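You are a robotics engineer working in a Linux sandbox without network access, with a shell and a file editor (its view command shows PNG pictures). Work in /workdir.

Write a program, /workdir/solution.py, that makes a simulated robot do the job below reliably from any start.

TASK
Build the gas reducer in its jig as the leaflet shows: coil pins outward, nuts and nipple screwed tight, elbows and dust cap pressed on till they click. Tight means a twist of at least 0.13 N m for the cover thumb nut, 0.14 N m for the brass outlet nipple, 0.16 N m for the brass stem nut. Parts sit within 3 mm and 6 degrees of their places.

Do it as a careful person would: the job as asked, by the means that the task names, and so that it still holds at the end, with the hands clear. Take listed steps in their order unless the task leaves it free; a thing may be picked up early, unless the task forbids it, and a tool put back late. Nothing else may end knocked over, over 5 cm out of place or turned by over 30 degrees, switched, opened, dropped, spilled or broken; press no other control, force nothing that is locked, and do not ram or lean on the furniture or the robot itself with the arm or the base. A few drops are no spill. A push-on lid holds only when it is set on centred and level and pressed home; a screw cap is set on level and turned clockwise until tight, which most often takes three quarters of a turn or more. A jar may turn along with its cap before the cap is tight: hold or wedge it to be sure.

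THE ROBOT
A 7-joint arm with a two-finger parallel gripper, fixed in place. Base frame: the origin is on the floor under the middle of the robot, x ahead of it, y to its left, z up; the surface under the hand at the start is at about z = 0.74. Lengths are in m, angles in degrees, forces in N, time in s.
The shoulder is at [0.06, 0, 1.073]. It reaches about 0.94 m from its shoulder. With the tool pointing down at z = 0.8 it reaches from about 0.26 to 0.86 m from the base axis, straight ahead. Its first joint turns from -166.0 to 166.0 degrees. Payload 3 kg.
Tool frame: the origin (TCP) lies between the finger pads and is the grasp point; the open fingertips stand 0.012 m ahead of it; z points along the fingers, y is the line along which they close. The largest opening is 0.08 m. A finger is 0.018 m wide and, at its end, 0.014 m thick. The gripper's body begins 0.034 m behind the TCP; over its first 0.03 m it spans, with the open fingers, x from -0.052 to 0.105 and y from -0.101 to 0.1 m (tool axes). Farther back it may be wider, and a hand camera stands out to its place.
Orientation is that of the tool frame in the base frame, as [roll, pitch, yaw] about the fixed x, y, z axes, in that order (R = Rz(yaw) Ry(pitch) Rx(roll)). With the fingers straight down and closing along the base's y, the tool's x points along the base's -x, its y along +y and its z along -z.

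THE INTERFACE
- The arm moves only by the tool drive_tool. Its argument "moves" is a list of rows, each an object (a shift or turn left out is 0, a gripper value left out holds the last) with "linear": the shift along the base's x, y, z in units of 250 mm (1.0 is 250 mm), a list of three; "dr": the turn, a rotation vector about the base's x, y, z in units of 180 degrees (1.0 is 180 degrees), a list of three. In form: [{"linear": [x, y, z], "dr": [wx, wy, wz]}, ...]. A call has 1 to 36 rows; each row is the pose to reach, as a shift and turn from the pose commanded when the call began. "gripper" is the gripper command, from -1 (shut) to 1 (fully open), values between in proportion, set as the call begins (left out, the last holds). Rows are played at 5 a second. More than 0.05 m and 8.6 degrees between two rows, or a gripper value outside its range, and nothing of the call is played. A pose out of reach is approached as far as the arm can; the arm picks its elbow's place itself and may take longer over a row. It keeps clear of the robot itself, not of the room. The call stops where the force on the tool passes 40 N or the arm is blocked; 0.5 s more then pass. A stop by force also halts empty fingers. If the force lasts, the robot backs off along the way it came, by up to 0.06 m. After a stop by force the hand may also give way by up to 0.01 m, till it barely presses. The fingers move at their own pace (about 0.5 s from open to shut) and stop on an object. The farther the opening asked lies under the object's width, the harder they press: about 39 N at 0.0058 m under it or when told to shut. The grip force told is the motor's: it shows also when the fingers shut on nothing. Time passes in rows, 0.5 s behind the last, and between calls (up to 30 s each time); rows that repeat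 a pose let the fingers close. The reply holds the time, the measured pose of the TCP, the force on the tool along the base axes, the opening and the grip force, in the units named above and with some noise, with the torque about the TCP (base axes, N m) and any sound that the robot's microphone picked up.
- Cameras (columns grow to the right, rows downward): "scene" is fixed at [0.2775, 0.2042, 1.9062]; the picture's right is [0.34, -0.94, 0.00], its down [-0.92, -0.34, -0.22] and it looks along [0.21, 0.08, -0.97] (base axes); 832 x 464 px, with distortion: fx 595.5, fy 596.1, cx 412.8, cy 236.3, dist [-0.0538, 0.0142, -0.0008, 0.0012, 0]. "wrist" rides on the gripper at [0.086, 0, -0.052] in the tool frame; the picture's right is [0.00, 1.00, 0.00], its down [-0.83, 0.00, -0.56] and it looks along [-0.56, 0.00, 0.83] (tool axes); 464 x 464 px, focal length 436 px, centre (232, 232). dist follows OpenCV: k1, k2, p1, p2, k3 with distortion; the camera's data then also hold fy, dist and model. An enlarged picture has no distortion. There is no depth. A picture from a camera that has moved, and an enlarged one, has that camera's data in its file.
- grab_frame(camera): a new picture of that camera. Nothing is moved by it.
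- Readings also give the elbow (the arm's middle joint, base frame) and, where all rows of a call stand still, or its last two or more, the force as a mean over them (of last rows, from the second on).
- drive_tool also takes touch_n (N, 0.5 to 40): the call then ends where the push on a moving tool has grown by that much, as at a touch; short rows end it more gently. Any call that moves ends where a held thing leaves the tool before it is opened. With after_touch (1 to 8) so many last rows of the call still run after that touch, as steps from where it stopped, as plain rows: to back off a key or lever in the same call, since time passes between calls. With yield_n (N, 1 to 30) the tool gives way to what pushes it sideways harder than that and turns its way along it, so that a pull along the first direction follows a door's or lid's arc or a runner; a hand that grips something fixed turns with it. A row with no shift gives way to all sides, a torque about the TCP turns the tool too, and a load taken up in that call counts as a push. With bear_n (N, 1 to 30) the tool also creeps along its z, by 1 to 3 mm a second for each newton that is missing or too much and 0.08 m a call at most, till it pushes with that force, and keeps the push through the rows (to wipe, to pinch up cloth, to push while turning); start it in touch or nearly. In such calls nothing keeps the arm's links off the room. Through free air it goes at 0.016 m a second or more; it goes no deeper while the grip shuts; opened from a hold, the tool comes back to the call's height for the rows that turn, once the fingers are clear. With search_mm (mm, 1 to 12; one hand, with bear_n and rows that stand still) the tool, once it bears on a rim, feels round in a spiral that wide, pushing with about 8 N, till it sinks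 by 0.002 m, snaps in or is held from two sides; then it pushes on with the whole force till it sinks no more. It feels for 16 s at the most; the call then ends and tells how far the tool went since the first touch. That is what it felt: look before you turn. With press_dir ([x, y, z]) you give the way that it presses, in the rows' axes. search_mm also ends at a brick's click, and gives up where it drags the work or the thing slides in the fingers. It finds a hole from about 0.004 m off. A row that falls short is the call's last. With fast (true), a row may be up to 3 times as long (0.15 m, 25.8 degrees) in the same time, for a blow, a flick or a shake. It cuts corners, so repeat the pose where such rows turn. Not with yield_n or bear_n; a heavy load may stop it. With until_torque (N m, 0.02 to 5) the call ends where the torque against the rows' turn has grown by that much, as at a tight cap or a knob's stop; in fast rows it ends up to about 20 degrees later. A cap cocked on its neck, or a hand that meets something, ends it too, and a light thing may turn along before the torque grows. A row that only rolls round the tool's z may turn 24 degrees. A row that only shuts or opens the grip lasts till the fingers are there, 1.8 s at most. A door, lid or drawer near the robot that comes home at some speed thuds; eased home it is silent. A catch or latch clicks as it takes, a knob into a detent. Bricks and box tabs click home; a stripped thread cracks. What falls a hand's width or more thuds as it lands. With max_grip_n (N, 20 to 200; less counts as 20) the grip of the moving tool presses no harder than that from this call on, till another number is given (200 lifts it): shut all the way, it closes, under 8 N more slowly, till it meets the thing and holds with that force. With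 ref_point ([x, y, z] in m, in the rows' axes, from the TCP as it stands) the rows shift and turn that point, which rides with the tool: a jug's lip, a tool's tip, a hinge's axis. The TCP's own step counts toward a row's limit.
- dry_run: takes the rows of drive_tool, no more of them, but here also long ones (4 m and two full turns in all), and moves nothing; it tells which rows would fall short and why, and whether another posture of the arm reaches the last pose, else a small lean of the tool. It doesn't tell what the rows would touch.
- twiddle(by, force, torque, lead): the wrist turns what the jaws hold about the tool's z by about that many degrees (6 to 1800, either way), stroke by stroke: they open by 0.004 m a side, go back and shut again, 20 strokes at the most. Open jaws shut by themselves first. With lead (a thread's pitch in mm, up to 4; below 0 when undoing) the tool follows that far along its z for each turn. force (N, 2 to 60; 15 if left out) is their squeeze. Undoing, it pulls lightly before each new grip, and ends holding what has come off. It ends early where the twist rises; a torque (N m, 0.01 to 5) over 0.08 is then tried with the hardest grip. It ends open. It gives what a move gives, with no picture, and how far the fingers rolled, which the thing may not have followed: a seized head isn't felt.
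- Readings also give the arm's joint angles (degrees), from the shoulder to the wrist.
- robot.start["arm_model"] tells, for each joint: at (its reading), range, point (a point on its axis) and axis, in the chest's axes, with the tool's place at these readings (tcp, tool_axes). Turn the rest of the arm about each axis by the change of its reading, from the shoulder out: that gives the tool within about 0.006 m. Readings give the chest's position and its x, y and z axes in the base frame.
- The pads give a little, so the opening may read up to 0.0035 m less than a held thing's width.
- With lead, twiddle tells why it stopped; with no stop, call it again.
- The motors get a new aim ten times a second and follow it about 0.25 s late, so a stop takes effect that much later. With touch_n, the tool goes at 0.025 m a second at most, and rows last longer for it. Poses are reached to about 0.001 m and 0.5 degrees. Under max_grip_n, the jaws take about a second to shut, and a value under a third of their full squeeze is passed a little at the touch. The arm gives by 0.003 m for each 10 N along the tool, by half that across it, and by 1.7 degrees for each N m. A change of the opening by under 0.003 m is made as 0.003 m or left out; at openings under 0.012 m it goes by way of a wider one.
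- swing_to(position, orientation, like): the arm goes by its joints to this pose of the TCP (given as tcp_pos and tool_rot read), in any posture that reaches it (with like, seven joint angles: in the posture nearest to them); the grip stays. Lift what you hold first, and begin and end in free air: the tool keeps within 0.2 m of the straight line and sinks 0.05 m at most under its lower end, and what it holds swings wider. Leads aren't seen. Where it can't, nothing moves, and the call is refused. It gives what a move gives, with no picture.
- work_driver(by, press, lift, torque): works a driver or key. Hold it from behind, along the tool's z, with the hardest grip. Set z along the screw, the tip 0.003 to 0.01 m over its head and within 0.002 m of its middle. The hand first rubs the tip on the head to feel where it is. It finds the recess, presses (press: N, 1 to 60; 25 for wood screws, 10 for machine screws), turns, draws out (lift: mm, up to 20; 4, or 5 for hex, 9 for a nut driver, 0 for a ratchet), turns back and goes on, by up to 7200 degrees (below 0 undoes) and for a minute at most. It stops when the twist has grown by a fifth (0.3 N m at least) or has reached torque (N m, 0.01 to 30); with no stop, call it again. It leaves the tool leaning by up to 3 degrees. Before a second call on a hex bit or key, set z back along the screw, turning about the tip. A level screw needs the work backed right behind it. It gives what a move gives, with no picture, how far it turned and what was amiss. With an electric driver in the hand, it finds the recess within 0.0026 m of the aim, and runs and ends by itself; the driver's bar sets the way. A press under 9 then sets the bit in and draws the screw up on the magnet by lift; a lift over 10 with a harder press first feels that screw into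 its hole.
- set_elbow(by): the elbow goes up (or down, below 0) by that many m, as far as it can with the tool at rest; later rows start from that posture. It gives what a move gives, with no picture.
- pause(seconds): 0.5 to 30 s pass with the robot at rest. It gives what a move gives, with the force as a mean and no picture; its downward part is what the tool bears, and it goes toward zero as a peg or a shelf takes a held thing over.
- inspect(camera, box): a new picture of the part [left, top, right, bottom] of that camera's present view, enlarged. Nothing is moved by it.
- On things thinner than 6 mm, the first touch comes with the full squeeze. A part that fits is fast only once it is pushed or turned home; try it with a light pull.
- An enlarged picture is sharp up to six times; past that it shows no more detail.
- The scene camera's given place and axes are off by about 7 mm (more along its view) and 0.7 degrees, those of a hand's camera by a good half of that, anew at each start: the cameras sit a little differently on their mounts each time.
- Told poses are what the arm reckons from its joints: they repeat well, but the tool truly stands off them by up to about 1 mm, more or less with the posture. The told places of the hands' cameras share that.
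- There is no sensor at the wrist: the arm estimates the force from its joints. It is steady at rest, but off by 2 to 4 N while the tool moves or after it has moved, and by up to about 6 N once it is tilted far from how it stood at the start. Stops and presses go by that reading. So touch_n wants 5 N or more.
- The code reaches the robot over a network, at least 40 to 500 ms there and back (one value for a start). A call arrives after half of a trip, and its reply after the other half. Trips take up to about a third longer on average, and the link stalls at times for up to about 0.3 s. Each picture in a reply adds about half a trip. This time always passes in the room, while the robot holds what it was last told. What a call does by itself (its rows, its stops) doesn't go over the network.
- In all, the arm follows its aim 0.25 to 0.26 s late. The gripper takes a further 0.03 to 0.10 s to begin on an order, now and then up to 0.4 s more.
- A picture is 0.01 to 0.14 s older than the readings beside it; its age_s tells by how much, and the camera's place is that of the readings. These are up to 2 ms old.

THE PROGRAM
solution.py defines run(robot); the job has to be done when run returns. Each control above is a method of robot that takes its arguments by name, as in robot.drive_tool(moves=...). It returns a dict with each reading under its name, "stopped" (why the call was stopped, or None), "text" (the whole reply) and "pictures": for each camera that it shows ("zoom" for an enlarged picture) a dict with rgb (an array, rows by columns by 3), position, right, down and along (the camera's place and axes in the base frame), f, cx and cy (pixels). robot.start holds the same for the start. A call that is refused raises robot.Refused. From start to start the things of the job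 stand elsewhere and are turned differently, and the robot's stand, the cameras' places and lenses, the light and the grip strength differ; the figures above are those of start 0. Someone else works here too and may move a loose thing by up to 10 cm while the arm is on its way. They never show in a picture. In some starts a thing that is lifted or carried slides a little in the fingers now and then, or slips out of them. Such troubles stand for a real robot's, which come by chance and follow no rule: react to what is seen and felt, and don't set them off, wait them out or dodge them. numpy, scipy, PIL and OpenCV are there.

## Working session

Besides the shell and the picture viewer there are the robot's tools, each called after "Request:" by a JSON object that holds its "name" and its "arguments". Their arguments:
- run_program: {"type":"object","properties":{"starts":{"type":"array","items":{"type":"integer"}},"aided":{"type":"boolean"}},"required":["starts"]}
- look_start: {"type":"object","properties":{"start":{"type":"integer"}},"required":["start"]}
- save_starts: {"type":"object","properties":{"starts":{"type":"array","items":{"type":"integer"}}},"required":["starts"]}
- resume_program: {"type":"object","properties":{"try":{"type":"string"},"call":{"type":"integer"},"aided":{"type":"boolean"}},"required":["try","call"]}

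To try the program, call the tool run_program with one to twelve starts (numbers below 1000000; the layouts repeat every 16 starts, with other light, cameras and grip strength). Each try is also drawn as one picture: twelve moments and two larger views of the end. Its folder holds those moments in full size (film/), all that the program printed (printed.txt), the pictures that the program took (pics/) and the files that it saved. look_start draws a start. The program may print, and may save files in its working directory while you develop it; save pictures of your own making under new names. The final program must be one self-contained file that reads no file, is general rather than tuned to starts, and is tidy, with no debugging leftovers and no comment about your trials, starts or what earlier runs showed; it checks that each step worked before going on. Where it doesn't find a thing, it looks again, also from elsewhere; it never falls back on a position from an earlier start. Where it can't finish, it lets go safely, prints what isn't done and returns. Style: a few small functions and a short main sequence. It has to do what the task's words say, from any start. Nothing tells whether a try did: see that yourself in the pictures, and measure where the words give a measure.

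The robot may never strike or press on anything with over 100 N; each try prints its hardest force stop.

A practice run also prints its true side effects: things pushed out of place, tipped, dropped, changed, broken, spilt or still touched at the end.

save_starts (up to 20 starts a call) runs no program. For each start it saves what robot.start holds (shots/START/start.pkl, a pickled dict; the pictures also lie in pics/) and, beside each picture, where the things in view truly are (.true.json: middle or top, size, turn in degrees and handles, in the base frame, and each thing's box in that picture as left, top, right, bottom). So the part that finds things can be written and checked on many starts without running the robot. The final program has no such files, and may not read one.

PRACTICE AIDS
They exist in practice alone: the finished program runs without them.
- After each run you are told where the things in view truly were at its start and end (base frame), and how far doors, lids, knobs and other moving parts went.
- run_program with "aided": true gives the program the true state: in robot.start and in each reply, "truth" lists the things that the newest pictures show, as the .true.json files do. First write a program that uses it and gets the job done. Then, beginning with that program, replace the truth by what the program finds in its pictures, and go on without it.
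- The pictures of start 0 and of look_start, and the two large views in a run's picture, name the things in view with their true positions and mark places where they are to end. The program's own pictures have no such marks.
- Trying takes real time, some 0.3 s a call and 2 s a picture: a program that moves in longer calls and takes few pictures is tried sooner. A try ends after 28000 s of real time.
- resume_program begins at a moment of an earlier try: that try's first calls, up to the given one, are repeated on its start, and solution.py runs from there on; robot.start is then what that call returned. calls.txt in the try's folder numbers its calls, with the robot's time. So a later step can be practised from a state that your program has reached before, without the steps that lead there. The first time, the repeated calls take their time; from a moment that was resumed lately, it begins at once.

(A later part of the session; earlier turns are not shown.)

```bash
cd /workdir; grep -v "^ rec" runs/017_start1/log.txt | cut -c1-250 | sed -n '1,260p' | grep -v "touch_n': 8} t.* gap [0-9.]* 0.0 j" | awk 'length>0' | head -150
```

```text
   m1 d [0.01 0.04 0.16] [ 0.    0.   -0.71] match 0.44
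calib [ 7.19 -4.64 -1.17 -0.05  0.05 -0.17 -3.91 -2.24  3.14  0.01 -0.54  0.23] 0.49029343859289826
   m2 d [-0.32  0.48 -0.01] [ 0.   -0.   -0.85] match 0.6
survey 145.7 missing [] extra [] weak [('narrow spring', 0.34)]
== plan narrow spring True t 145.7 # 78 at [784. -94. 748.] tilt 0 tool [125.   0.  -0.] -> [516. 263. 763.] [135.  -0.   0.] w 13.5 e 0.1 cpu 0.2
   m21 look d [-1.1  0.4 -0. ] match 0.35
    #84 drive {'touch_n': 8} t 159.7 [783.3 -93.7 754.6] F [-0.4, 0.1, -0.4] gap 19.7 0.1 j [  -4   58   -4   77    5   45 -135] 
    #85 drive {'gripper': -1.0} t 160.9 [783.3 -94.  754.9] F [-0.1, 0.6, -0.3] gap 13.0 22.1 j [  -4   57   -4   78    5   45 -135] 
   m22 hand d [ 0.4 -0.5 -1.4] [ 1.1 -0.4 -0.4] drift [-0.1 -0.5 -0.2] matches [0.66 0.38 0.48 0.48]
    #89 drive {'touch_n': 8} t 169.8 [516.  262.6 777.6] F [0.0, 0.6, 1.3] gap 12.8 22.3 j [  29   28    1  130   -2   23 -103] stopped in row 7: TOUCH
  lowered True off [0.5 0.1 0.4] z 24.4
   m23 check d [-0.3 -0.  -0.3] [0.3 0.3 0.1] drift [-0.2 -0.4 -0.2] matches [0.38 0.47 0.39 0.38]
== plan valve seat True t 173.5 # 94 at [ 714. -130.  748.] tilt 0 tool [126.   0.   0.] -> [472. 306. 764.] [135.  -0.   0.] w 16 e 1.3 cpu 0.5
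   m24 look d [-0.2  0.5  0. ] match 0.84
    #98 drive {'touch_n': 8} t 182.5 [ 713.9 -129.6  760. ] F [-0.2, 1.1, 0.0] gap 22.6 0.1 j [  -7   47   -5   97    6   36 -141] 
    #99 drive {'gripper': -1.0} t 183.7 [ 713.8 -129.6  759.9] F [-0.2, 1.0, -0.5] gap 14.8 21.5 j [  -7   47   -5   97    6   36 -141] 
   m25 hand d [ 1.6 -0.3 -0.7] [-0.2 -0.5  0. ] drift [-0.  -0.4 -0.1] matches [0.58 0.64 0.85 0.84]
    #104 drive {'touch_n': 8} t 193.4 [470.7 307.1 785.4] F [-1.8, 0.2, 5.0] gap 14.8 22.1 j [ 34  26   2 134  -4  20 -95] 
  lowered True off [ 0.2 -0.5  1.3] z 26.1
   m26 check d [0.1 0.  0.1] [0.2 0.3 0. ] drift [-0.2 -0.4 -0.1] matches [0.6  0.89 0.89 0.87]
== plan lever True t 197.7 # 109 at [484.  -9. 745.] tilt 0 tool [127.  -0.   0.] -> [495. 284. 781.] [135.  -0.   0.] w 11.2 e 1.6 cpu 0.1
   m27 look d [0.4 0.6 0. ] match 0.43
    #113 drive {'touch_n': 8} t 206.2 [492.1 -17.7 752.6] F [-1.5, 1.4, 0.6] gap 17.7 0.3 j [   2   24   -3  147    8    9 -135] 
    #114 drive {'gripper': -1.0} t 207.4 [492.1 -17.8 752.6] F [-1.2, 0.8, -0.6] gap 11.3 22.2 j [   2   24   -3  147    8    9 -135] 
   m28 hand d [-0.2 -0.6 -0.2] [ 1.   0.3 -0.1] drift [-0.1 -0.3 -0.2] matches [0.34 0.67 0.68 0.59]
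    #118 drive {'touch_n': 8} t 215.2 [503.3 275.4 794. ] F [0.2, 0.5, -0.9] gap 11.3 21.7 j [  28   26    4  131   -4   24 -101] stopped in row 6: TOUCH
  lowered True off [ 0.   0.1 -0.3] z 41.7
   m29 check d [ 0.1 -0.2  0.1] [ 0.1  0.8 -0.1] drift [-0.  -0.1 -0.1] matches [0.49 0.52 0.43 0.53]
== plan gasket True t 218.9 # 123 at [222. 358. 752.] tilt 0 tool [132.  -0.   0.] -> [495. 284. 799.] [135.  -0.   0.] w 10.5 e 0.0 cpu 0.1
   m30 look d [ 0.6 -0.  -0. ] match 0.60
    #127 drive {'touch_n': 8} t 227.2 [268.9 400.5 754.7] F [0.2, 0.7, -0.4] gap 16.8 0.1 j [ 52  26   7 143 -15  11 -59] 
    #128 drive {'gripper': -1.0} t 228.4 [268.8 400.4 754.6] F [0.2, 0.6, -0.2] gap 10.7 22.2 j [ 52  26   7 143 -15  11 -59] 
   m31 hand d [ 0.1 -0.6 -3.5] [-1.8 -1.2 -0.2] drift [-0.  -0.1  0. ] matches [0.4  0.43 0.5  0.53]
    #132 drive {'touch_n': 8} t 235.9 [539.  327.6 808.7] F [-0.3, 0.2, 0.0] gap 10.7 21.7 j [ 28  30   6 122  -8  27 -95] stopped in row 5: the force on the tool passed its limit at 40 N (the readings are from after the stop); the commanded pose is 
  lowered True off [0.2 0.2 6.9] z 67.4
   m32 check d [-1.5  0.7  6.4] [3.8 0.6 0. ] drift [ 0.1 -0.3  0.1] matches [0.46 0.54 0.72 0.75]
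   m33 check d [-1.1  0.1  2.3] [0.3 0.  0.1] drift [-0.3 -0.4 -0.1] matches [0.39 0.5  0.8  0.81]
   m34 check d [-1.  -0.   1.9] [ 0.  -0.6  0. ] drift [-0.2  0.  -0.1] matches [0.42 0.5  0.78 0.5 ]
== plan diaphragm True t 252.1 # 141 at [357. 558. 746.] tilt 0 tool [98.  0.  0.] -> [495. 284. 796.] [90. -0.  0.] w 13 e 0.9 cpu 0.2
   m35 look d [0.5 0.1 0. ] match 0.70
    #146 drive {'gripper': -1.0} t 263.7 [357.3 557.4 756. ] F [0.4, 0.4, -0.2] gap 11.9 21.9 j [ 50  44  12 106 -16  32 -26] 
   m36 hand d [-0.3 -0.3 -0.6] [-0.2  0.2 -0. ] drift [-0.1 -0.3 -0.1] matches [0.21 0.44 0.48 0.5 ]
    #150 drive {'touch_n': 8} t 272.4 [494.8 283.6 813.3] F [1.8, 1.5, 2.7] gap 11.9 22.3 j [ 25  22   7 133  -6  25 -52] 
  lowered True off [0.3 0.3 0.3] z 57.8
   m37 check d [ 0.1 -0.  -0.4] [0.1 0.3 0. ] drift [-0.  -0.1 -0.1] matches [0.46 0.64 0.76 0.74]
== plan wide spring True t 276.9 # 155 at [350. 166. 749.] tilt 0 tool [130.  -0.   0.] -> [495. 284. 799.] [135.  -0.   0.] w 18.8 e 0.2 cpu 0.2
   m38 look d [ 0.4  1.  -0. ] match 0.52
    #159 drive {'touch_n': 8} t 287.5 [350.3 166.7 755.6] F [-0.2, 1.2, -0.8] gap 24.6 0.1 j [ 28  18  -1 164 -14  -1 -90] 
    #160 drive {'gripper': -1.0} t 288.7 [350.3 166.7 755.7] F [0.7, 1.0, -0.6] gap 18.3 22.1 j [ 28  18  -1 164 -14  -1 -90] 
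   m39 hand d [-0.2 -0.1 -0.3] [ 0.4  0.8 -0.3] drift [ 0. -0. -0.] matches [0.   0.51 0.53 0.52]
    #164 drive {'touch_n': 8} t 295.2 [495.5 283.5 827.1] F [0.8, 0.0, -0.6] gap 18.3 22.1 j [ 20  21  12 133  -8  27 -97] stopped in row 4: TOUCH
    #165 drive {'bear_n': 8, 'search_mm': 3, 'press_dir': [0, 0, -1]} t 303.9 [494.7 280.7 815.9] F [-1.1, 1.5, 1.7] gap 18.3 22.1 j [ 20  22  12 133  -9  25 -97] the tool went since the first touch: [-0.0008, -0.0023, -0.0001] | stopped in row 3: it
  lowered True off [ 0.1 -2.4  0.2] z 60.6
   m40 check d [ 2.2  1.5 -0.5] [ 0.4  0.4 -0.4] drift [-0.   0.1 -0. ] matches [0.02 0.45 0.56 0.56]
   m41 check d [ 2.3 -1.9 -0.3] [-0.1  0.4  0.4] drift [0.2 0.  0.2] matches [0.03 0.43 0.53 0.54]
   m42 check d [ 0.3 -3.3 -0.9] [-0.4  0.8 -0.3] drift [0. 0. 0.] matches [0.   0.32 0.51 0.52]
== plan wide spring True t 317.2 # 174 at [495. 280. 810.] tilt 1 tool [-2. -0.  0.] -> [495. 284. 799.] [ 0. -1.  0.] w 18.8 e 0.1 cpu 0.2
   m43 look d [ 0.3 -0.1  0. ] match 0.52
    #179 drive {'gripper': -1.0} t 325.3 [495.7 280.4 817. ] F [1.0, 0.3, 0.1] gap 18.0 21.6 j [ 38  22  -5 133   5  25  30] 
   m44 hand d [-0.1  0.3 -0.7] [0.8 1.1 0.4] drift [ 0. -0. -0.] matches [0.   0.4  0.54 0.49]
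    #183 drive {'touch_n': 8} t 330.6 [495.2 283.5 828.3] F [0.5, 0.3, 0.4] gap 17.1 21.8 j [ 41  20  -7 135   5  24  29] stopped in row 5: TOUCH
    #184 drive {'bear_n': 8, 'search_mm': 3, 'press_dir': [0, 0, -1]} t 333.6 [494.7 283.2 815.9] F [0.8, -0.1, 0.3] gap 17.4 22.2 j [ 41  22  -7 134   5  22  30] the tool went since the first touch: [-0.0009, -0.0008, -0.0115] | stopped in row 3: it
  lowered True off [ 0.2 -0.4  0.5] z 60.9
   m45 check d [-0.2 -0.1 -0.1] [0.2 1.3 0.2] drift [0.2 0.1 0.2] matches [0.12 0.51 0.5  0.47]
== plan cover True t 337.7 # 189 at [ 85. 522. 753.] tilt 0 tool [70. -0.  0.] -> [495. 284. 798.] [90. -0.  0.] w 32 e 0.1 cpu 0.2
   m46 look d [0.5 0.2 0. ] match 0.64
    #193 drive {'touch_n': 8} t 346.5 [ 85.6 521.9 769. ] F [-0.1, -0.1, -0.4] gap 38.9 0.1 j [ 74  30  11 130 -16  21  29] 
    #194 drive {'gripper': -1.0} t 347.7 [ 85.7 521.7 769. ] F [1.1, 1.0, -0.6] gap 31.9 21.6 j [ 74  30  11 130 -16  21  29] 
   m47 hand d [ 0.1 -0.1 -0.1] [ 0.8  0.6 -0.1] drift [ 0.1 -0.2  0.2] matches [0.2  0.42 0.47 0.32]
    #198 drive {'touch_n': 8} t 357.7 [495.4 283.1 838.2] F [1.1, 0.1, -2.3] gap 31.9 22.1 j [ 30  19   3 133   0  28 -57] stopped in row 8: TOUCH
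    #199 drive {'bear_n': 8, 'search_mm': 3, 'press_dir': [0, 0, -1]} t 364.8 [494.5 285.9 827.6] F [0.5, 0.0, 0.5] gap 31.9 22.1 j [ 30  20   4 133  -1  27 -57] the tool went since the first touch: [-0.0013, 0.0026, -0.0006] | stopped in row 3: it s
  lowered True off [-0.7  2.5 -0.5] z 58.7
   m48 check d [-0.7  0.8 -0.3] [ 0.  -0.3 -0. ] drift [-1.  -0.5 -0.4] matches [0.49 0.55 0.56 0.45]
== plan thumb nut True t 369.1 # 204 at [544. -68. 747.] tilt 0 tool [33. -0. -0.] -> [495. 359. 805.] [30.  0.  0.] w 20 e 0.0 cpu 0.2
   m49 look d [ 0.6 -0.3  0. ] match 0.74
    #209 drive {'gripper': -1.0} t 380.8 [543.9 -68.6 761.3] F [0.3, 0.7, 0.5] gap 19.1 21.7 j [  4  28 -10 136  16  17 -53] 
   m50 hand d [0.1 0.  0.1] [-0.2 -0.3 -0. ] drift [-0.4  0.7 -0.6] matches [0.51 0.68 0.68 0.65]
    #213 drive {'touch_n': 8} t 388.8 [495.2 359.1 830.4] F [-0.3, 0.2, 1.0] gap 19.1 22.4 j [ 43  25  -3 124   2  31   8] stopped in row 4: TOUCH
    #214 drive {'bear_n': 8, 'search_mm': 3, 'press_dir': [0, 0, -1]} t 394.5 [494.5 357.7 829.5] F [0.3, 1.4, -1.7] gap 19.1 22.1 j [ 43  25  -3 125   3  30   8] the tool went since the first touch: [-0.0007, -0.0015, -0.0009] | stopped in row 3: it
  lowered True off [-0.1 -1.3  1.6] z 68.1
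    #215 twidd {'by': 1800, 'force': 15, 'torque': 0.2, 'lead': 1.0} t 461.7 [494.7 356.9 827. ] F [0.3, 0.5, -0.8] gap 31.0 0.1 j [ 77  31 -36 123  33  34 119] fingers rolled: 1210.0 | strokes: 8
    #216 twidd {'by': 1800, 'force': 15, 'torque': 0.2, 'lead': 1.0} t 534.1 [495.3 357.1 824.8] F [-0.3, 0.9, -1.5] gap 29.0 0.0 j [ 48  26  -9 124   7  30  21] fingers rolled: 994.0 | strokes: 8 | stopped: the twist at the wrist rose to the torque 
   m51 check d [-0.7 -0.2 -0.6] [ 0.6 -0.6 -0. ] drift [ 0.3 -1.2  0.3] matches [0.78 0.69 0.69 0.66]
== plan thumb nut True t 538.3 # 221 at [717. -38. 747.] tilt 0 tool [-6.  0. -0.] -> [495. 209. 805.] [0. 0. 0.] w 20 e 0.0 cpu 0.2
   m52 look d [ 0.5 -0.7  0. ] match 0.73
    #226 drive {'gripper': -1.0} t 547.9 [717.6 -38.7 760.9] F [0.0, 0.8, 0.6] gap 18.0 21.6 j [ 10  47 -15  99  18  37  -9] 
   m53 hand d [0.3 2.2 0.3] [-0.1  0.1  0. ] drift [-0. -1.  0.] matches [0.61 0.67 0.65 0.61]
    #230 drive {'touch_n': 8} t 555.5 [495.2 206.9 830.1] F [1.1, 0.3, 0.6] gap 18.0 21.6 j [ 40  16 -13 141   9  24  19] stopped in row 4: TOUCH
    #231 drive {'bear_n': 8, 'search_mm': 3, 'press_dir': [0, 0, -1]} t 561.4 [495.7 208.7 829.6] F [0.2, -0.9, -0.1] gap 18.0 21.7 j [ 40  16 -13 140   8  24  19] the tool went since the first touch: [0.0007, 0.0018, -0.0003] | stopped in row 3: it 
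  lowered True off [0.6 1.5 2.2] z 68.7
    #232 twidd {'by': 1800, 'force': 15, 'torque': 0.2, 'lead': 1.0} t 620.7 [494.2 207.1 827.5] F [0.5, 0.0, -0.7] gap 29.0 0.1 j [ 77  25 -47 138  38  30 119] fingers rolled: 1020.0 | strokes: 7
    #233 twidd {'by': 1800, 'force': 15, 'torque': 0.2, 'lead': 1.0} t 686.5 [494.2 207.4 827.1] F [0.6, -0.3, 0.6] gap 28.7 0.0 j [ 77  25 -47 138  39  31 119] fingers rolled: 1080.0 | strokes: 7
    #234 twidd {'by': 1800, 'force': 15, 'torque': 0.2, 'lead': 1.0} t 718.7 [494.2 207.1 826.8] F [0.3, 1.1, 0.8] gap 29.0 0.1 j [ 31  16  -5 140   4  24 -42] fingers rolled: 174.0 | strokes: 4 | stopped: the twist at the wrist rose to the torque as
   m54 check d [0.1 0.2 0.1] [-0.3 -0.7 -0. ] drift [-0.2 -0.8 -0.1] matches [0.52 0.68 0.7  0.71]
== plan thumb nut True t 724.4 # 239 at [466.  85. 747.] tilt 0 tool [120.  -0.  -0.] -> [570. 284. 805.] [120.  -0.   0.] w 20 e 0.0 cpu 0.2
   m55 look d [0.4 0.1 0. ] match 0.72
    #244 drive {'touch_n': 8} t 734.5 [465.7  84.8 760.7] F [-0.2, 1.3, -0.4] gap 26.7 0.1 j [  18   22   -4  150    9    8 -115] 
    #245 drive {'gripper': -1.0} t 735.7 [465.7  84.8 760.7] F [0.1, 1.3, -0.6] gap 18.3 21.8 j [  18   22   -4  150    9    8 -115] 
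    #246 drive {} t 737.1 [484.3 108.  856.3] F [-0.4, 0.8, 0.4] gap 0.0 17.4 j [  22    6   -8  149    2   25 -106] stopped in row 4: the held thing left the tool; the commanded pose is now the measured one
Trying again, since the part slipped out of the fingers.
== plan thumb nut True t 745.6 # 253 at [466.  85. 747.] tilt 0 tool [126.  -0.  -0.] -> [570. 284. 805.] [120.  -0.   0.] w 20 e 0.0 cpu 0.2
   m57 look d [0.1 0.6 0. ] match 0.73
    #259 drive {'gripper': -1.0} t 760.0 [466.4  85.3 760.5] F [0.7, 0.6, 0.1] gap 18.3 22.1 j [  14   22   -1  150    5    8 -118] 
   m58 hand d [-0.6 -1.  -0.7] [-0.1 -0.6  0. ] drift [0.3 0.5 0.4] matches [0.55 0.74 0.7  0.68]
    #263 drive {'touch_n': 8} t 767.3 [569.1 283.1 829.7] F [0.0, -0.2, 2.0] gap 18.0 22.0 j [ 32  27  -2 120   1  32 -91] stopped in row 4: TOUCH
    #264 drive {'bear_n': 8, 'search_mm': 3, 'press_dir': [0, 0, -1]} t 773.3 [570.2 284.4 829.1] F [0.4, 0.1, 1.1] gap 18.0 21.9 j [ 31  28  -2 120   0  33 -91] the tool went since the first touch: [0.0012, 0.0014, -0.0004] | stopped in row 3: it sa
  lowered True off [1.1 1.3 2.7] z 69.1
    #265 twidd {'by': 1800, 'force': 15, 'torque': 0.2, 'lead': 1.0} t 832.0 [570.5 282.6 827. ] F [0.0, 1.5, 0.7] gap 29.0 0.0 j [ 64  34 -35 118  31  38 119] fingers rolled: 1130.0 | strokes: 7
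    #266 twidd {'by': 1800, 'force': 15, 'torque': 0.2, 'lead': 1.0} t 904.6 [571.4 281.2 824.7] F [0.7, -0.6, 0.2] gap 29.0 0.0 j [ 44  29 -15 119  14  34  62] fingers rolled: 1046.0 | strokes: 8 | stopped: the twist at the wrist rose to the torque 
   m59 check d [ 2.6  0.3 -2.2] [ 0.   0.9 -0. ] drift [-0.  -0.5  0. ] matches [0.62 0.6  0.7  0.69]
   m60 check d [-1.  -1.5 -0.9] [-0.4 -0.1 -0. ] drift [ 0. -0.  0.] matches [0.   0.73 0.73 0.44]
== plan thumb nut True t 920.1 # 275 at [433.  58. 747.] tilt 0 tool [93. -0. -0.] -> [420. 284. 806.] [90. -0.  0.] w 20 e 0.0 cpu 0.2
   m61 look d [0.4 0.2 0. ] match 0.70
    #280 drive {'gripper': -1.0} t 930.5 [433.5  58.2 761. ] F [-0.4, 0.8, -0.3] gap 18.6 21.9 j [ 10  19   0 157   4   4 -87] 
   m62 hand d [-0.1  1.1 -0.2] [0.1 0.1 0. ] drift [ 0.  -0.9  0.1] matches [0.57 0.72 0.66 0.63]
    #284 drive {'touch_n': 8} t 937.7 [420.8 283.7 830.3] F [0.1, 0.2, 0.8] gap 18.3 21.8 j [ 32  13   6 145  -4  22 -48] stopped in row 4: TOUCH
    #285 drive {'bear_n': 8, 'search_mm': 3, 'press_dir': [0, 0, -1]} t 954.9 [419.9 286.3 827.7] F [-7.2, -2.0, 9.9] gap 18.0 22.1 j [ 30  14   8 144  -5  23 -52] the tool went since the first touch: [-0.0008, 0.0024, -0.0024]
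  lowered True off [-1.   2.4  0.2] z 66.8
    #286 twidd {'by': 1800, 'force': 15, 'torque': 0.2, 'lead': 1.0} t 1015.6 [419.3 282.2 825.1] F [0.0, -0.6, 0.0] gap 29.0 0.1 j [ 92  22 -48 142  37  29 118] fingers rolled: 1100.0 | strokes: 7
    #287 twidd {'by': 1800, 'force': 15, 'torque': 0.2, 'lead': 1.0} t 1082.2 [419.5 283.  823.1] F [-0.1, 0.0, 1.1] gap 29.0 0.0 j [ 90  22 -47 142  36  28 119] fingers rolled: 1080.0 | strokes: 7
    #288 twidd {'by': 1800, 'force': 15, 'torque': 0.2, 'lead': 1.0} t 1100.6 [419.3 282.9 822.9] F [0.6, 0.1, 0.0] gap 29.0 0.1 j [ 54  15 -15 144  10  23 -20] fingers rolled: 12.0 | strokes: 2 | stopped: the twist at the wrist rose to the torque as
   m63 check d [-0.7  0.  -0.5] [-0.6 -0.4 -0. ] drift [0.2 0.6 0.1] matches [0.68 0.66 0.7  0.71]
== plan strainer True t 1105.9 # 293 at [600. 368. 754.] tilt 0 tool [48. -0. -0.] -> [561. 217. 774.] [45.  0.  0.] w 12 e 1.2 cpu 0.3
   m64 look d [0.6 0.1 0. ] match 0.66
    #298 drive {'gripper': -1.0} t 1115.9 [600.5 368.6 771.3] F [0.2, 0.4, -0.7] gap 11.0 21.9 j [ 48  45 -14 101  17  36 -24] 
   m65 hand d [-0.6  0.  -0.7] [ 1.5  0.4 -0. ] drift [0.3 0.3 0.3] matches [0.64 0.68 0.56 0.66]
    #302 drive {'touch_n': 8} t 1123.3 [561.3 217.3 806.7] F [1.7, -0.5, 0.4] gap 11.0 22.2 j [ 41  28 -16 127  19  28 -36] stopped in row 9: the force on the tool passed its limit at 40 N (the readings are from after the stop); the commanded pose is
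  lowered True off [0.  0.1 0.7] z 35.6
   m66 check d [-0.3  0.2 -0.2] [ 0.2 -0.8 -0. ] drift [0.4 0.2 0.2] matches [0.68 0.68 0.71 0.73]
== plan copper washer True t 1127.5 # 307 at [630. 137. 769.] tilt 0 tool [90. -0. -0.] -> [426. 214. 788.] [90. -0.  0.] w 25 e 2.1 cpu 0.6
   m67 look d [0.5 0.4 0. ] match 0.81
    #311 drive {'touch_n': 8} t 1135.6 [631.4 136.9 780.8] F [0.3, -0.6, -0.3] gap 31.6 0.1 j [ 25  35 -11 118  13  28 -85] 
    #312 drive {'gripper': -1.0} t 1136.8 [631.2 136.9 780.7] F [0.6, -0.9, 0.7] gap 24.1 21.9 j [ 25  35 -11 118  13  28 -85] 
   m68 hand d [-0.2 -1.4 -0.2] [ 0.1 -0.1  0. ] drift [-0.   0.8 -0.1] matches [0.41 0.73 0.74 0.71]
    #316 drive {'touch_n': 8} t 1143.2 [424.6 214.6 800. ] F [0.0, -0.8, 3.0] gap 24.1 22.1 j [ 41  15  -9 151   9  15 -66] 
  lowered True off [-0.2  0.6 -0.7] z 48.4
   m69 check d [-0.1 -0.2 -0. ] [ 0.   0.5 -0. ] drift [-0.2 -1.3 -0.2] matches [0.46 0.81 0.82 0.73]
== plan dust cap True t 1147.0 # 321 at [810. 144. 751.] tilt 0 tool [114.  -0.   0.] -> [561. 217. 781.] [120.  -0.   0.] w 29 e 0.8 cpu 0.2
   m70 look d [-0.4  0.7  0. ] match 0.64
    #326 drive {'gripper': -1.0} t 1156.4 [809.  144.5 757.8] F [0.8, -0.3, -0.6] gap 27.8 22.1 j [  16   65   -8   63    9   52 -107] 
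   m71 hand d [0.2 1.4 0.2] [-0.2 -0.1  0. ] drift [-0.4 -1.6 -0.6] matches [0.61 0.65 0.64 0.69]
    #330 drive {'touch_n': 8} t 1164.5 [562.6 218.3 801.1] F [0.7, 1.1, 0.2] gap 27.8 21.9 j [  29   27   -5  127    5   26 -101] stopped in row 9: TOUCH
  lowered True off [0.1 0.3 1. ] z 43.2
    #331 drive {'bear_n': 25} t 1167.5 [562.1 218.7 800. ] F [-9.9, -2.0, 25.6] gap 27.8 22.0 j [  29   27   -5  127    5   26 -101] heard: snap
   m72 check d [-0.6 -1.5 -0.4] [-0.7  0.1 -0. ] drift [-0.2 -0.8 -0.1] matches [0.25 0.61 0.63 0.61]
   m73 d [-0.18  0.12  0.01] [ 0.   -0.   -0.05] match 0.65
== plan nipple False t 1179.3 # 339 at [696. 246. 749.] tilt 92 tool [19. -0. -2.] -> [169. 507. 750.] [30. -0. -2.] w 62 e 3.5 cpu 1.6
   m74 look d [ 0.7  0.1 -0. ] match 0.58
    #344 drive {'gripper': -1.0} t 1191.2 [696.8 245.8 754.9] F [0.2, 0.0, -1.0] gap 61.5 22.1 j [ 34  51 -14  92  14  39  -6] 
   m75 hand d [ 0.  -0.5  0.1] [-0.4 -0.1 -0.4] drift [-0. -0.  0.] matches [0.   0.64 0.62 0.51]
```

```bash
cd /workdir; grep -v "^ rec" runs/017_start1/log.txt | cut -c1-330 | awk '/plan nipple False t 1179/{p=1} p' | grep -v "touch_n': 8} t.* gap [0-9.]* 0.[0-3] j.*\] $" | head -90; ls runs/017_start1 | grep -v "^m[0-9]"
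```

```text
== plan nipple False t 1179.3 # 339 at [696. 246. 749.] tilt 92 tool [19. -0. -2.] -> [169. 507. 750.] [30. -0. -2.] w 62 e 3.5 cpu 1.6
   m74 look d [ 0.7  0.1 -0. ] match 0.58
    #344 drive {'gripper': -1.0} t 1191.2 [696.8 245.8 754.9] F [0.2, 0.0, -1.0] gap 61.5 22.1 j [ 34  51 -14  92  14  39  -6] 
   m75 hand d [ 0.  -0.5  0.1] [-0.4 -0.1 -0.4] drift [-0. -0.  0.] matches [0.   0.64 0.62 0.51]
    #349 drive {'touch_n': 8} t 1200.2 [154.6 534.3 755.1] F [0.8, -1.0, 4.4] gap 61.5 21.7 j [ 87  34  -6 125   5  24  48] 
  lowered True off [ 0.4  0.1 -0.1] z 10.8
   m76 d [-0.52  0.19  0.  ] [ 0.   -0.    0.06] match 0.66
== plan nipple False t 1209.2 # 355 at [154. 534. 749.] tilt 92 tool [120.  50.   0.] -> [677. 169. 747.] [120. -42.  -0.] w 15.8 e 10.5 cpu 0.3
   m77 look d [ 0.7  1.  -0. ] match 0.59
    #361 drive {'gripper': -1.0} t 1223.7 [147.9 546.8 754.8] F [-0.2, 0.3, -0.1] gap 15.1 22.0 j [ 94  56  -6  83 -18  87 -22] 
    #362 drive {} t 1225.3 [148.5 546.9 855.5] F [0.1, -0.4, 0.4] gap 0.0 16.9 j [ 93  37  -6  98 -17  80 -25] stopped in row 5: the held thing left the tool; the commanded pose is now the measured one
Trying again, since the part slipped out of the fingers.
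   m79 d [-0.36 -0.12  0.  ] [ 0.   -0.   -0.03] match 0.66
    dry would fall short: row 28 (row 28: the arm would meet the robot's body; short by 0.001 m and 74.0 degrees; another posture of the arm reaches the last pose)
    dry would fall short: row 14, 15 (row 14: the arm would meet the robot's body; short by 0.005 m and 86.0 degrees; another posture of the arm reaches the last pose)
    dry would fall short: row 28 (row 28: the arm would meet the robot's body; short by 0.003 m and 88.0 degrees; another posture of the arm reaches the last pose)
== plan nipple False t 1238.8 # 373 at [162. 501. 749.] tilt 92 tool [105.   0.   0.] -> [123. 534. 750.] [-180.   -0.    0.] w 15.8 e 0.8 cpu 1.3
   m80 look d [ 0.5 -0.   0. ] match 0.58
    #379 drive {'gripper': -1.0} t 1252.2 [165.6 490.3 752.8] F [1.0, 0.0, 1.1] gap 14.8 22.7 j [ 79  30  -1 134   2  16 -28] 
   m81 hand d [ 0.2 -0.8  0.5] [ 0.   0.4 -0.3] drift [-0.  0. -0.] matches [0.   0.57 0.57 0.58]
    #383 drive {'touch_n': 8} t 1259.0 [165.6 533.3 752.7] F [1.9, 0.0, 1.2] gap 14.8 22.0 j [ 64  35  12 125 -18  22 -89] stopped in row 2: TOUCH
  lowered True off [ 0.5 -0.  -0.6] z 10.3
   m82 d [ 0.18  0.1  -0.  ] [ 0.   -0.    0.01] match 0.65
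== plan nipple False t 1268.1 # 389 at [154. 534. 749.] tilt 92 tool [-0. 50. -0.] -> [677. 169. 747.] [105. -42.  -0.] w 15.8 e 11.0 cpu 0.3
   m83 look d [ 1.2 -0.4  0. ] match 0.61
    #395 drive {'gripper': -1.0} t 1282.0 [169.2 534.  755.3] F [1.9, 0.1, 3.9] gap 15.1 22.0 j [ 50  46  18 108  38  59  36] 
   m84 hand d [0.5 0.4 0.7] [ 0.2 -0.5 -0.3] drift [-0.2 -0.8 -0.2] matches [0.84 0.59 0.47 0.54]
    #400 drive {'touch_n': 8} t 1297.0 [679.8 162.6 792.4] F [0.4, -0.1, 5.6] gap 15.1 21.8 j [ -17   49   26   98   28   50 -123] 
  lowered True off [ 0.8  0.  -0.1] z 7.9
== plan nipple True t 1299.7 # 403 at [677. 169. 778.] tilt 0 tool [-15.  -0.   0.] -> [426. 214. 778.] [15.  0.  0.] w 15.8 e 0.2 cpu 0.2
   m85 look d [1.4 0.2 0. ] match 0.53
    #409 drive {'gripper': -1.0} t 1314.0 [677.6 168.9 791.6] F [0.1, -1.2, -0.4] gap 15.4 22.1 j [ 27  40 -12 105  14  36  21] 
   m86 hand d [0.4 0.6 0.5] [ 0.1  0.4 -0.1] drift [-0.5 -0.5 -0.5] matches [0.39 0.52 0.52 0.5 ]
    #413 drive {'touch_n': 8} t 1323.4 [426.  213.5 825.7] F [0.7, -0.4, 0.9] gap 15.4 21.8 j [ 37  10  -6 152   4  18  12] stopped in row 5: TOUCH
    #414 drive {'bear_n': 8, 'search_mm': 3, 'press_dir': [0, 0, -1]} t 1328.8 [424.7 213.5 825.5] F [0.8, 0.8, 1.5] gap 15.4 22.0 j [ 37  10  -6 152   4  17  13] the tool went since the first touch: [-0.0015, -0.0001, 0.0] | stopped in row 3: it sank and bears again, or is held from two sides; the commanded pose is now the meas
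  lowered True off [-1.1  0.6  2. ] z 41.3
    #415 twidd {'by': 1800, 'force': 15, 'torque': 0.21, 'lead': 1.5} t 1389.1 [425.3 213.4 822.7] F [-0.5, -0.7, -0.1] gap 25.2 0.1 j [ 88  18 -51 150  39  23 118] fingers rolled: 1030.0 | strokes: 7
    #416 twidd {'by': 1800, 'force': 15, 'torque': 0.21, 'lead': 1.5} t 1438.0 [425.5 213.3 821.1] F [-0.7, 0.2, 0.1] gap 25.2 0.1 j [ 48  11 -16 152  10  18  -3] fingers rolled: 414.0 | strokes: 6 | stopped: the twist at the wrist rose to the torque asked for
   m87 check d [ 0.   0.  -0.7] [0.3 0.3 8. ] drift [ 0.4 -0.3  0.2] matches [0.49 0.36 0.3  0.49]
   m88 check d [-0.4  0.  -0.3] [-0.1  0.5  6.5] drift [-0.   0.5 -0.1] matches [0.34 0.52 0.54 0.54]
   m89 check d [-0.3  0.  -0.3] [-0.   0.8  6.4] drift [0.4 0.4 0.2] matches [0.48 0.43 0.49 0.49]
== plan nipple True t 1458.7 # 426 at [426. 215. 806.] tilt 1 tool [69. -0.  0.] -> [426. 214. 778.] [75. -1.  0.] w 15.8 e 0.1 cpu 0.2
   m90 look d [-0.3 -0.2 -0. ] match 0.45
    #431 drive {'gripper': -1.0} t 1471.9 [425.8 214.4 819.7] F [-0.8, -0.6, -0.1] gap 15.4 22.4 j [ 50  12 -18 151  11  18 -46] 
   m91 hand d [ 0.2 -0.7  3.9] [ 0.3 -0.5 10.2] drift [-0.3  0.6 -0.4] matches [0.08 0.25 0.37 0.25]
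    #435 drive {'touch_n': 8} t 1479.2 [425.6 213.1 838.3] F [-1.2, -5.4, 0.2] gap 15.4 22.0 j [ 48   8 -17 152   8  21 -61] stopped in row 2: TOUCH
    #436 drive {'bear_n': 8, 'search_mm': 3, 'press_dir': [0, 0, -1]} t 1496.2 [424.9 210.8 836.9] F [9.2, -9.0, 9.1] gap 15.4 21.4 j [ 45   8 -14 152  10  22 -64] the tool went since the first touch: [-0.0002, -0.0026, -0.0014]
  lowered False off [-1.7 -3.3  9.6] z 48.9
   m92 hand d [-1.8  0.4  1.7] [ 0.6  1.9 10.3] drift [-0.1  1.3 -0.2] matches [0.09 0.23 0.18 0.45]
    #440 drive {'touch_n': 8} t 1503.0 [425.5 211.4 837.1] F [0.4, -0.4, 0.9] gap 15.4 21.9 j [ 43   8 -12 152  12  21 -75] stopped in row 3: TOUCH
    #441 drive {'bear_n': 8, 'search_mm': 3, 'press_dir': [0, 0, -1]} t 1520.0 [427.6 213.5 835.9] F [0.8, 0.0, 10.4] gap 15.4 22.0 j [ 41   8 -10 151  12  22 -76] the tool went since the first touch: [0.0021, 0.0023, -0.0011]
  lowered True off [0.2 1.3 7. ] z 46.3
    #442 twidd {'by': 1800, 'force': 15, 'torque': 0.21, 'lead': 1.5} t 1576.5 [425.8 213.5 834.3] F [0.8, 1.2, 0.0] gap 45.2 0.0 j [  50    9  -18  151   14   21 -134] fingers rolled: 273.0 | strokes: 7 | stopped: the twist at the wrist rose to the torque asked for
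   m93 check d [-0.1 -0.  -0.5] [ 0.5 -0.1  9. ] drift [-0.4  0.3 -0.3] matches [0.54 0.38 0.5  0.49]
   m94 check d [ 0.   0.  -0.7] [0.1 0.3 9.1] drift [0.1 0.2 0. ] matches [0.45 0.35 0.49 0.47]
   m95 check d [-0.1 -0.1 -0.5] [0.1 0.4 8.7] drift [-0.5  0.1 -0.5] matches [0.49 0.4  0.57 0.55]
== plan nipple True t 1597.9 # 452 at [426. 214. 806.] tilt 0 tool [ 6. -0. -0.] -> [426. 214. 778.] [15.  0.  0.] w 15.8 e 0.1 cpu 0.1
   m96 look d [-0.5 -0.1  0. ] match 0.44
    #458 drive {'gripper': -1.0} t 1615.0 [425.1 214.2 820.2] F [0.7, -2.8, -0.3] gap 15.4 21.8 j [ 36  11  -6 152   3  18  23] 
    #459 drive {} t 1616.9 [423.8 213.6 822.2] F [-2.4, -2.0, -2.8] gap 15.4 21.7 j [ 37  10  -6 152   2  18  24] stopped in row 2: the force on the tool passed its limit at 40 N (the readings are from after the stop); the commanded pose is now the measured one
Trying again, since the arm was stopped: stopped in row 2: the force on the tool passed its limit at 40 N (the readings are from after the stop); the commanded pose is now the measured one.
    #460 drive {} t 1618.0 [424.7 215.4 836. ] F [-2.4, -1.4, -2.2] gap 15.4 21.7 j [ 38   8  -7 152  -1  20  26] stopped in row 2: the force on the tool passed its limit at 40 N (the readings are from after the stop); the commanded pose is now the measured one
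Stopped, since the arm was stopped: stopped in row 2: the force on the tool passed its limit at 40 N (the readings are from after the stop); the commanded pose is now the measured one. Not fitted: nipple, elbow, elbow, coil, steel washer, stem nut.
END real 4501 cpu 169 robot 1622.5
calib.pkl
calls.txt
film
film.png
log.txt
pics
printed.txt
solution.py
state109.pkl
state123.pkl
state141.pkl
state155.pkl
state174.pkl
state189.pkl
state204.pkl
state221.pkl
state239.pkl
state253.pkl
state275.pkl
state293.pkl
state307.pkl
state321.pkl
state339.pkl
state355.pkl
state373.pkl
state389.pkl
state403.pkl
state426.pkl
state452.pkl
state78.pkl
state94.pkl
survey.pkl
```

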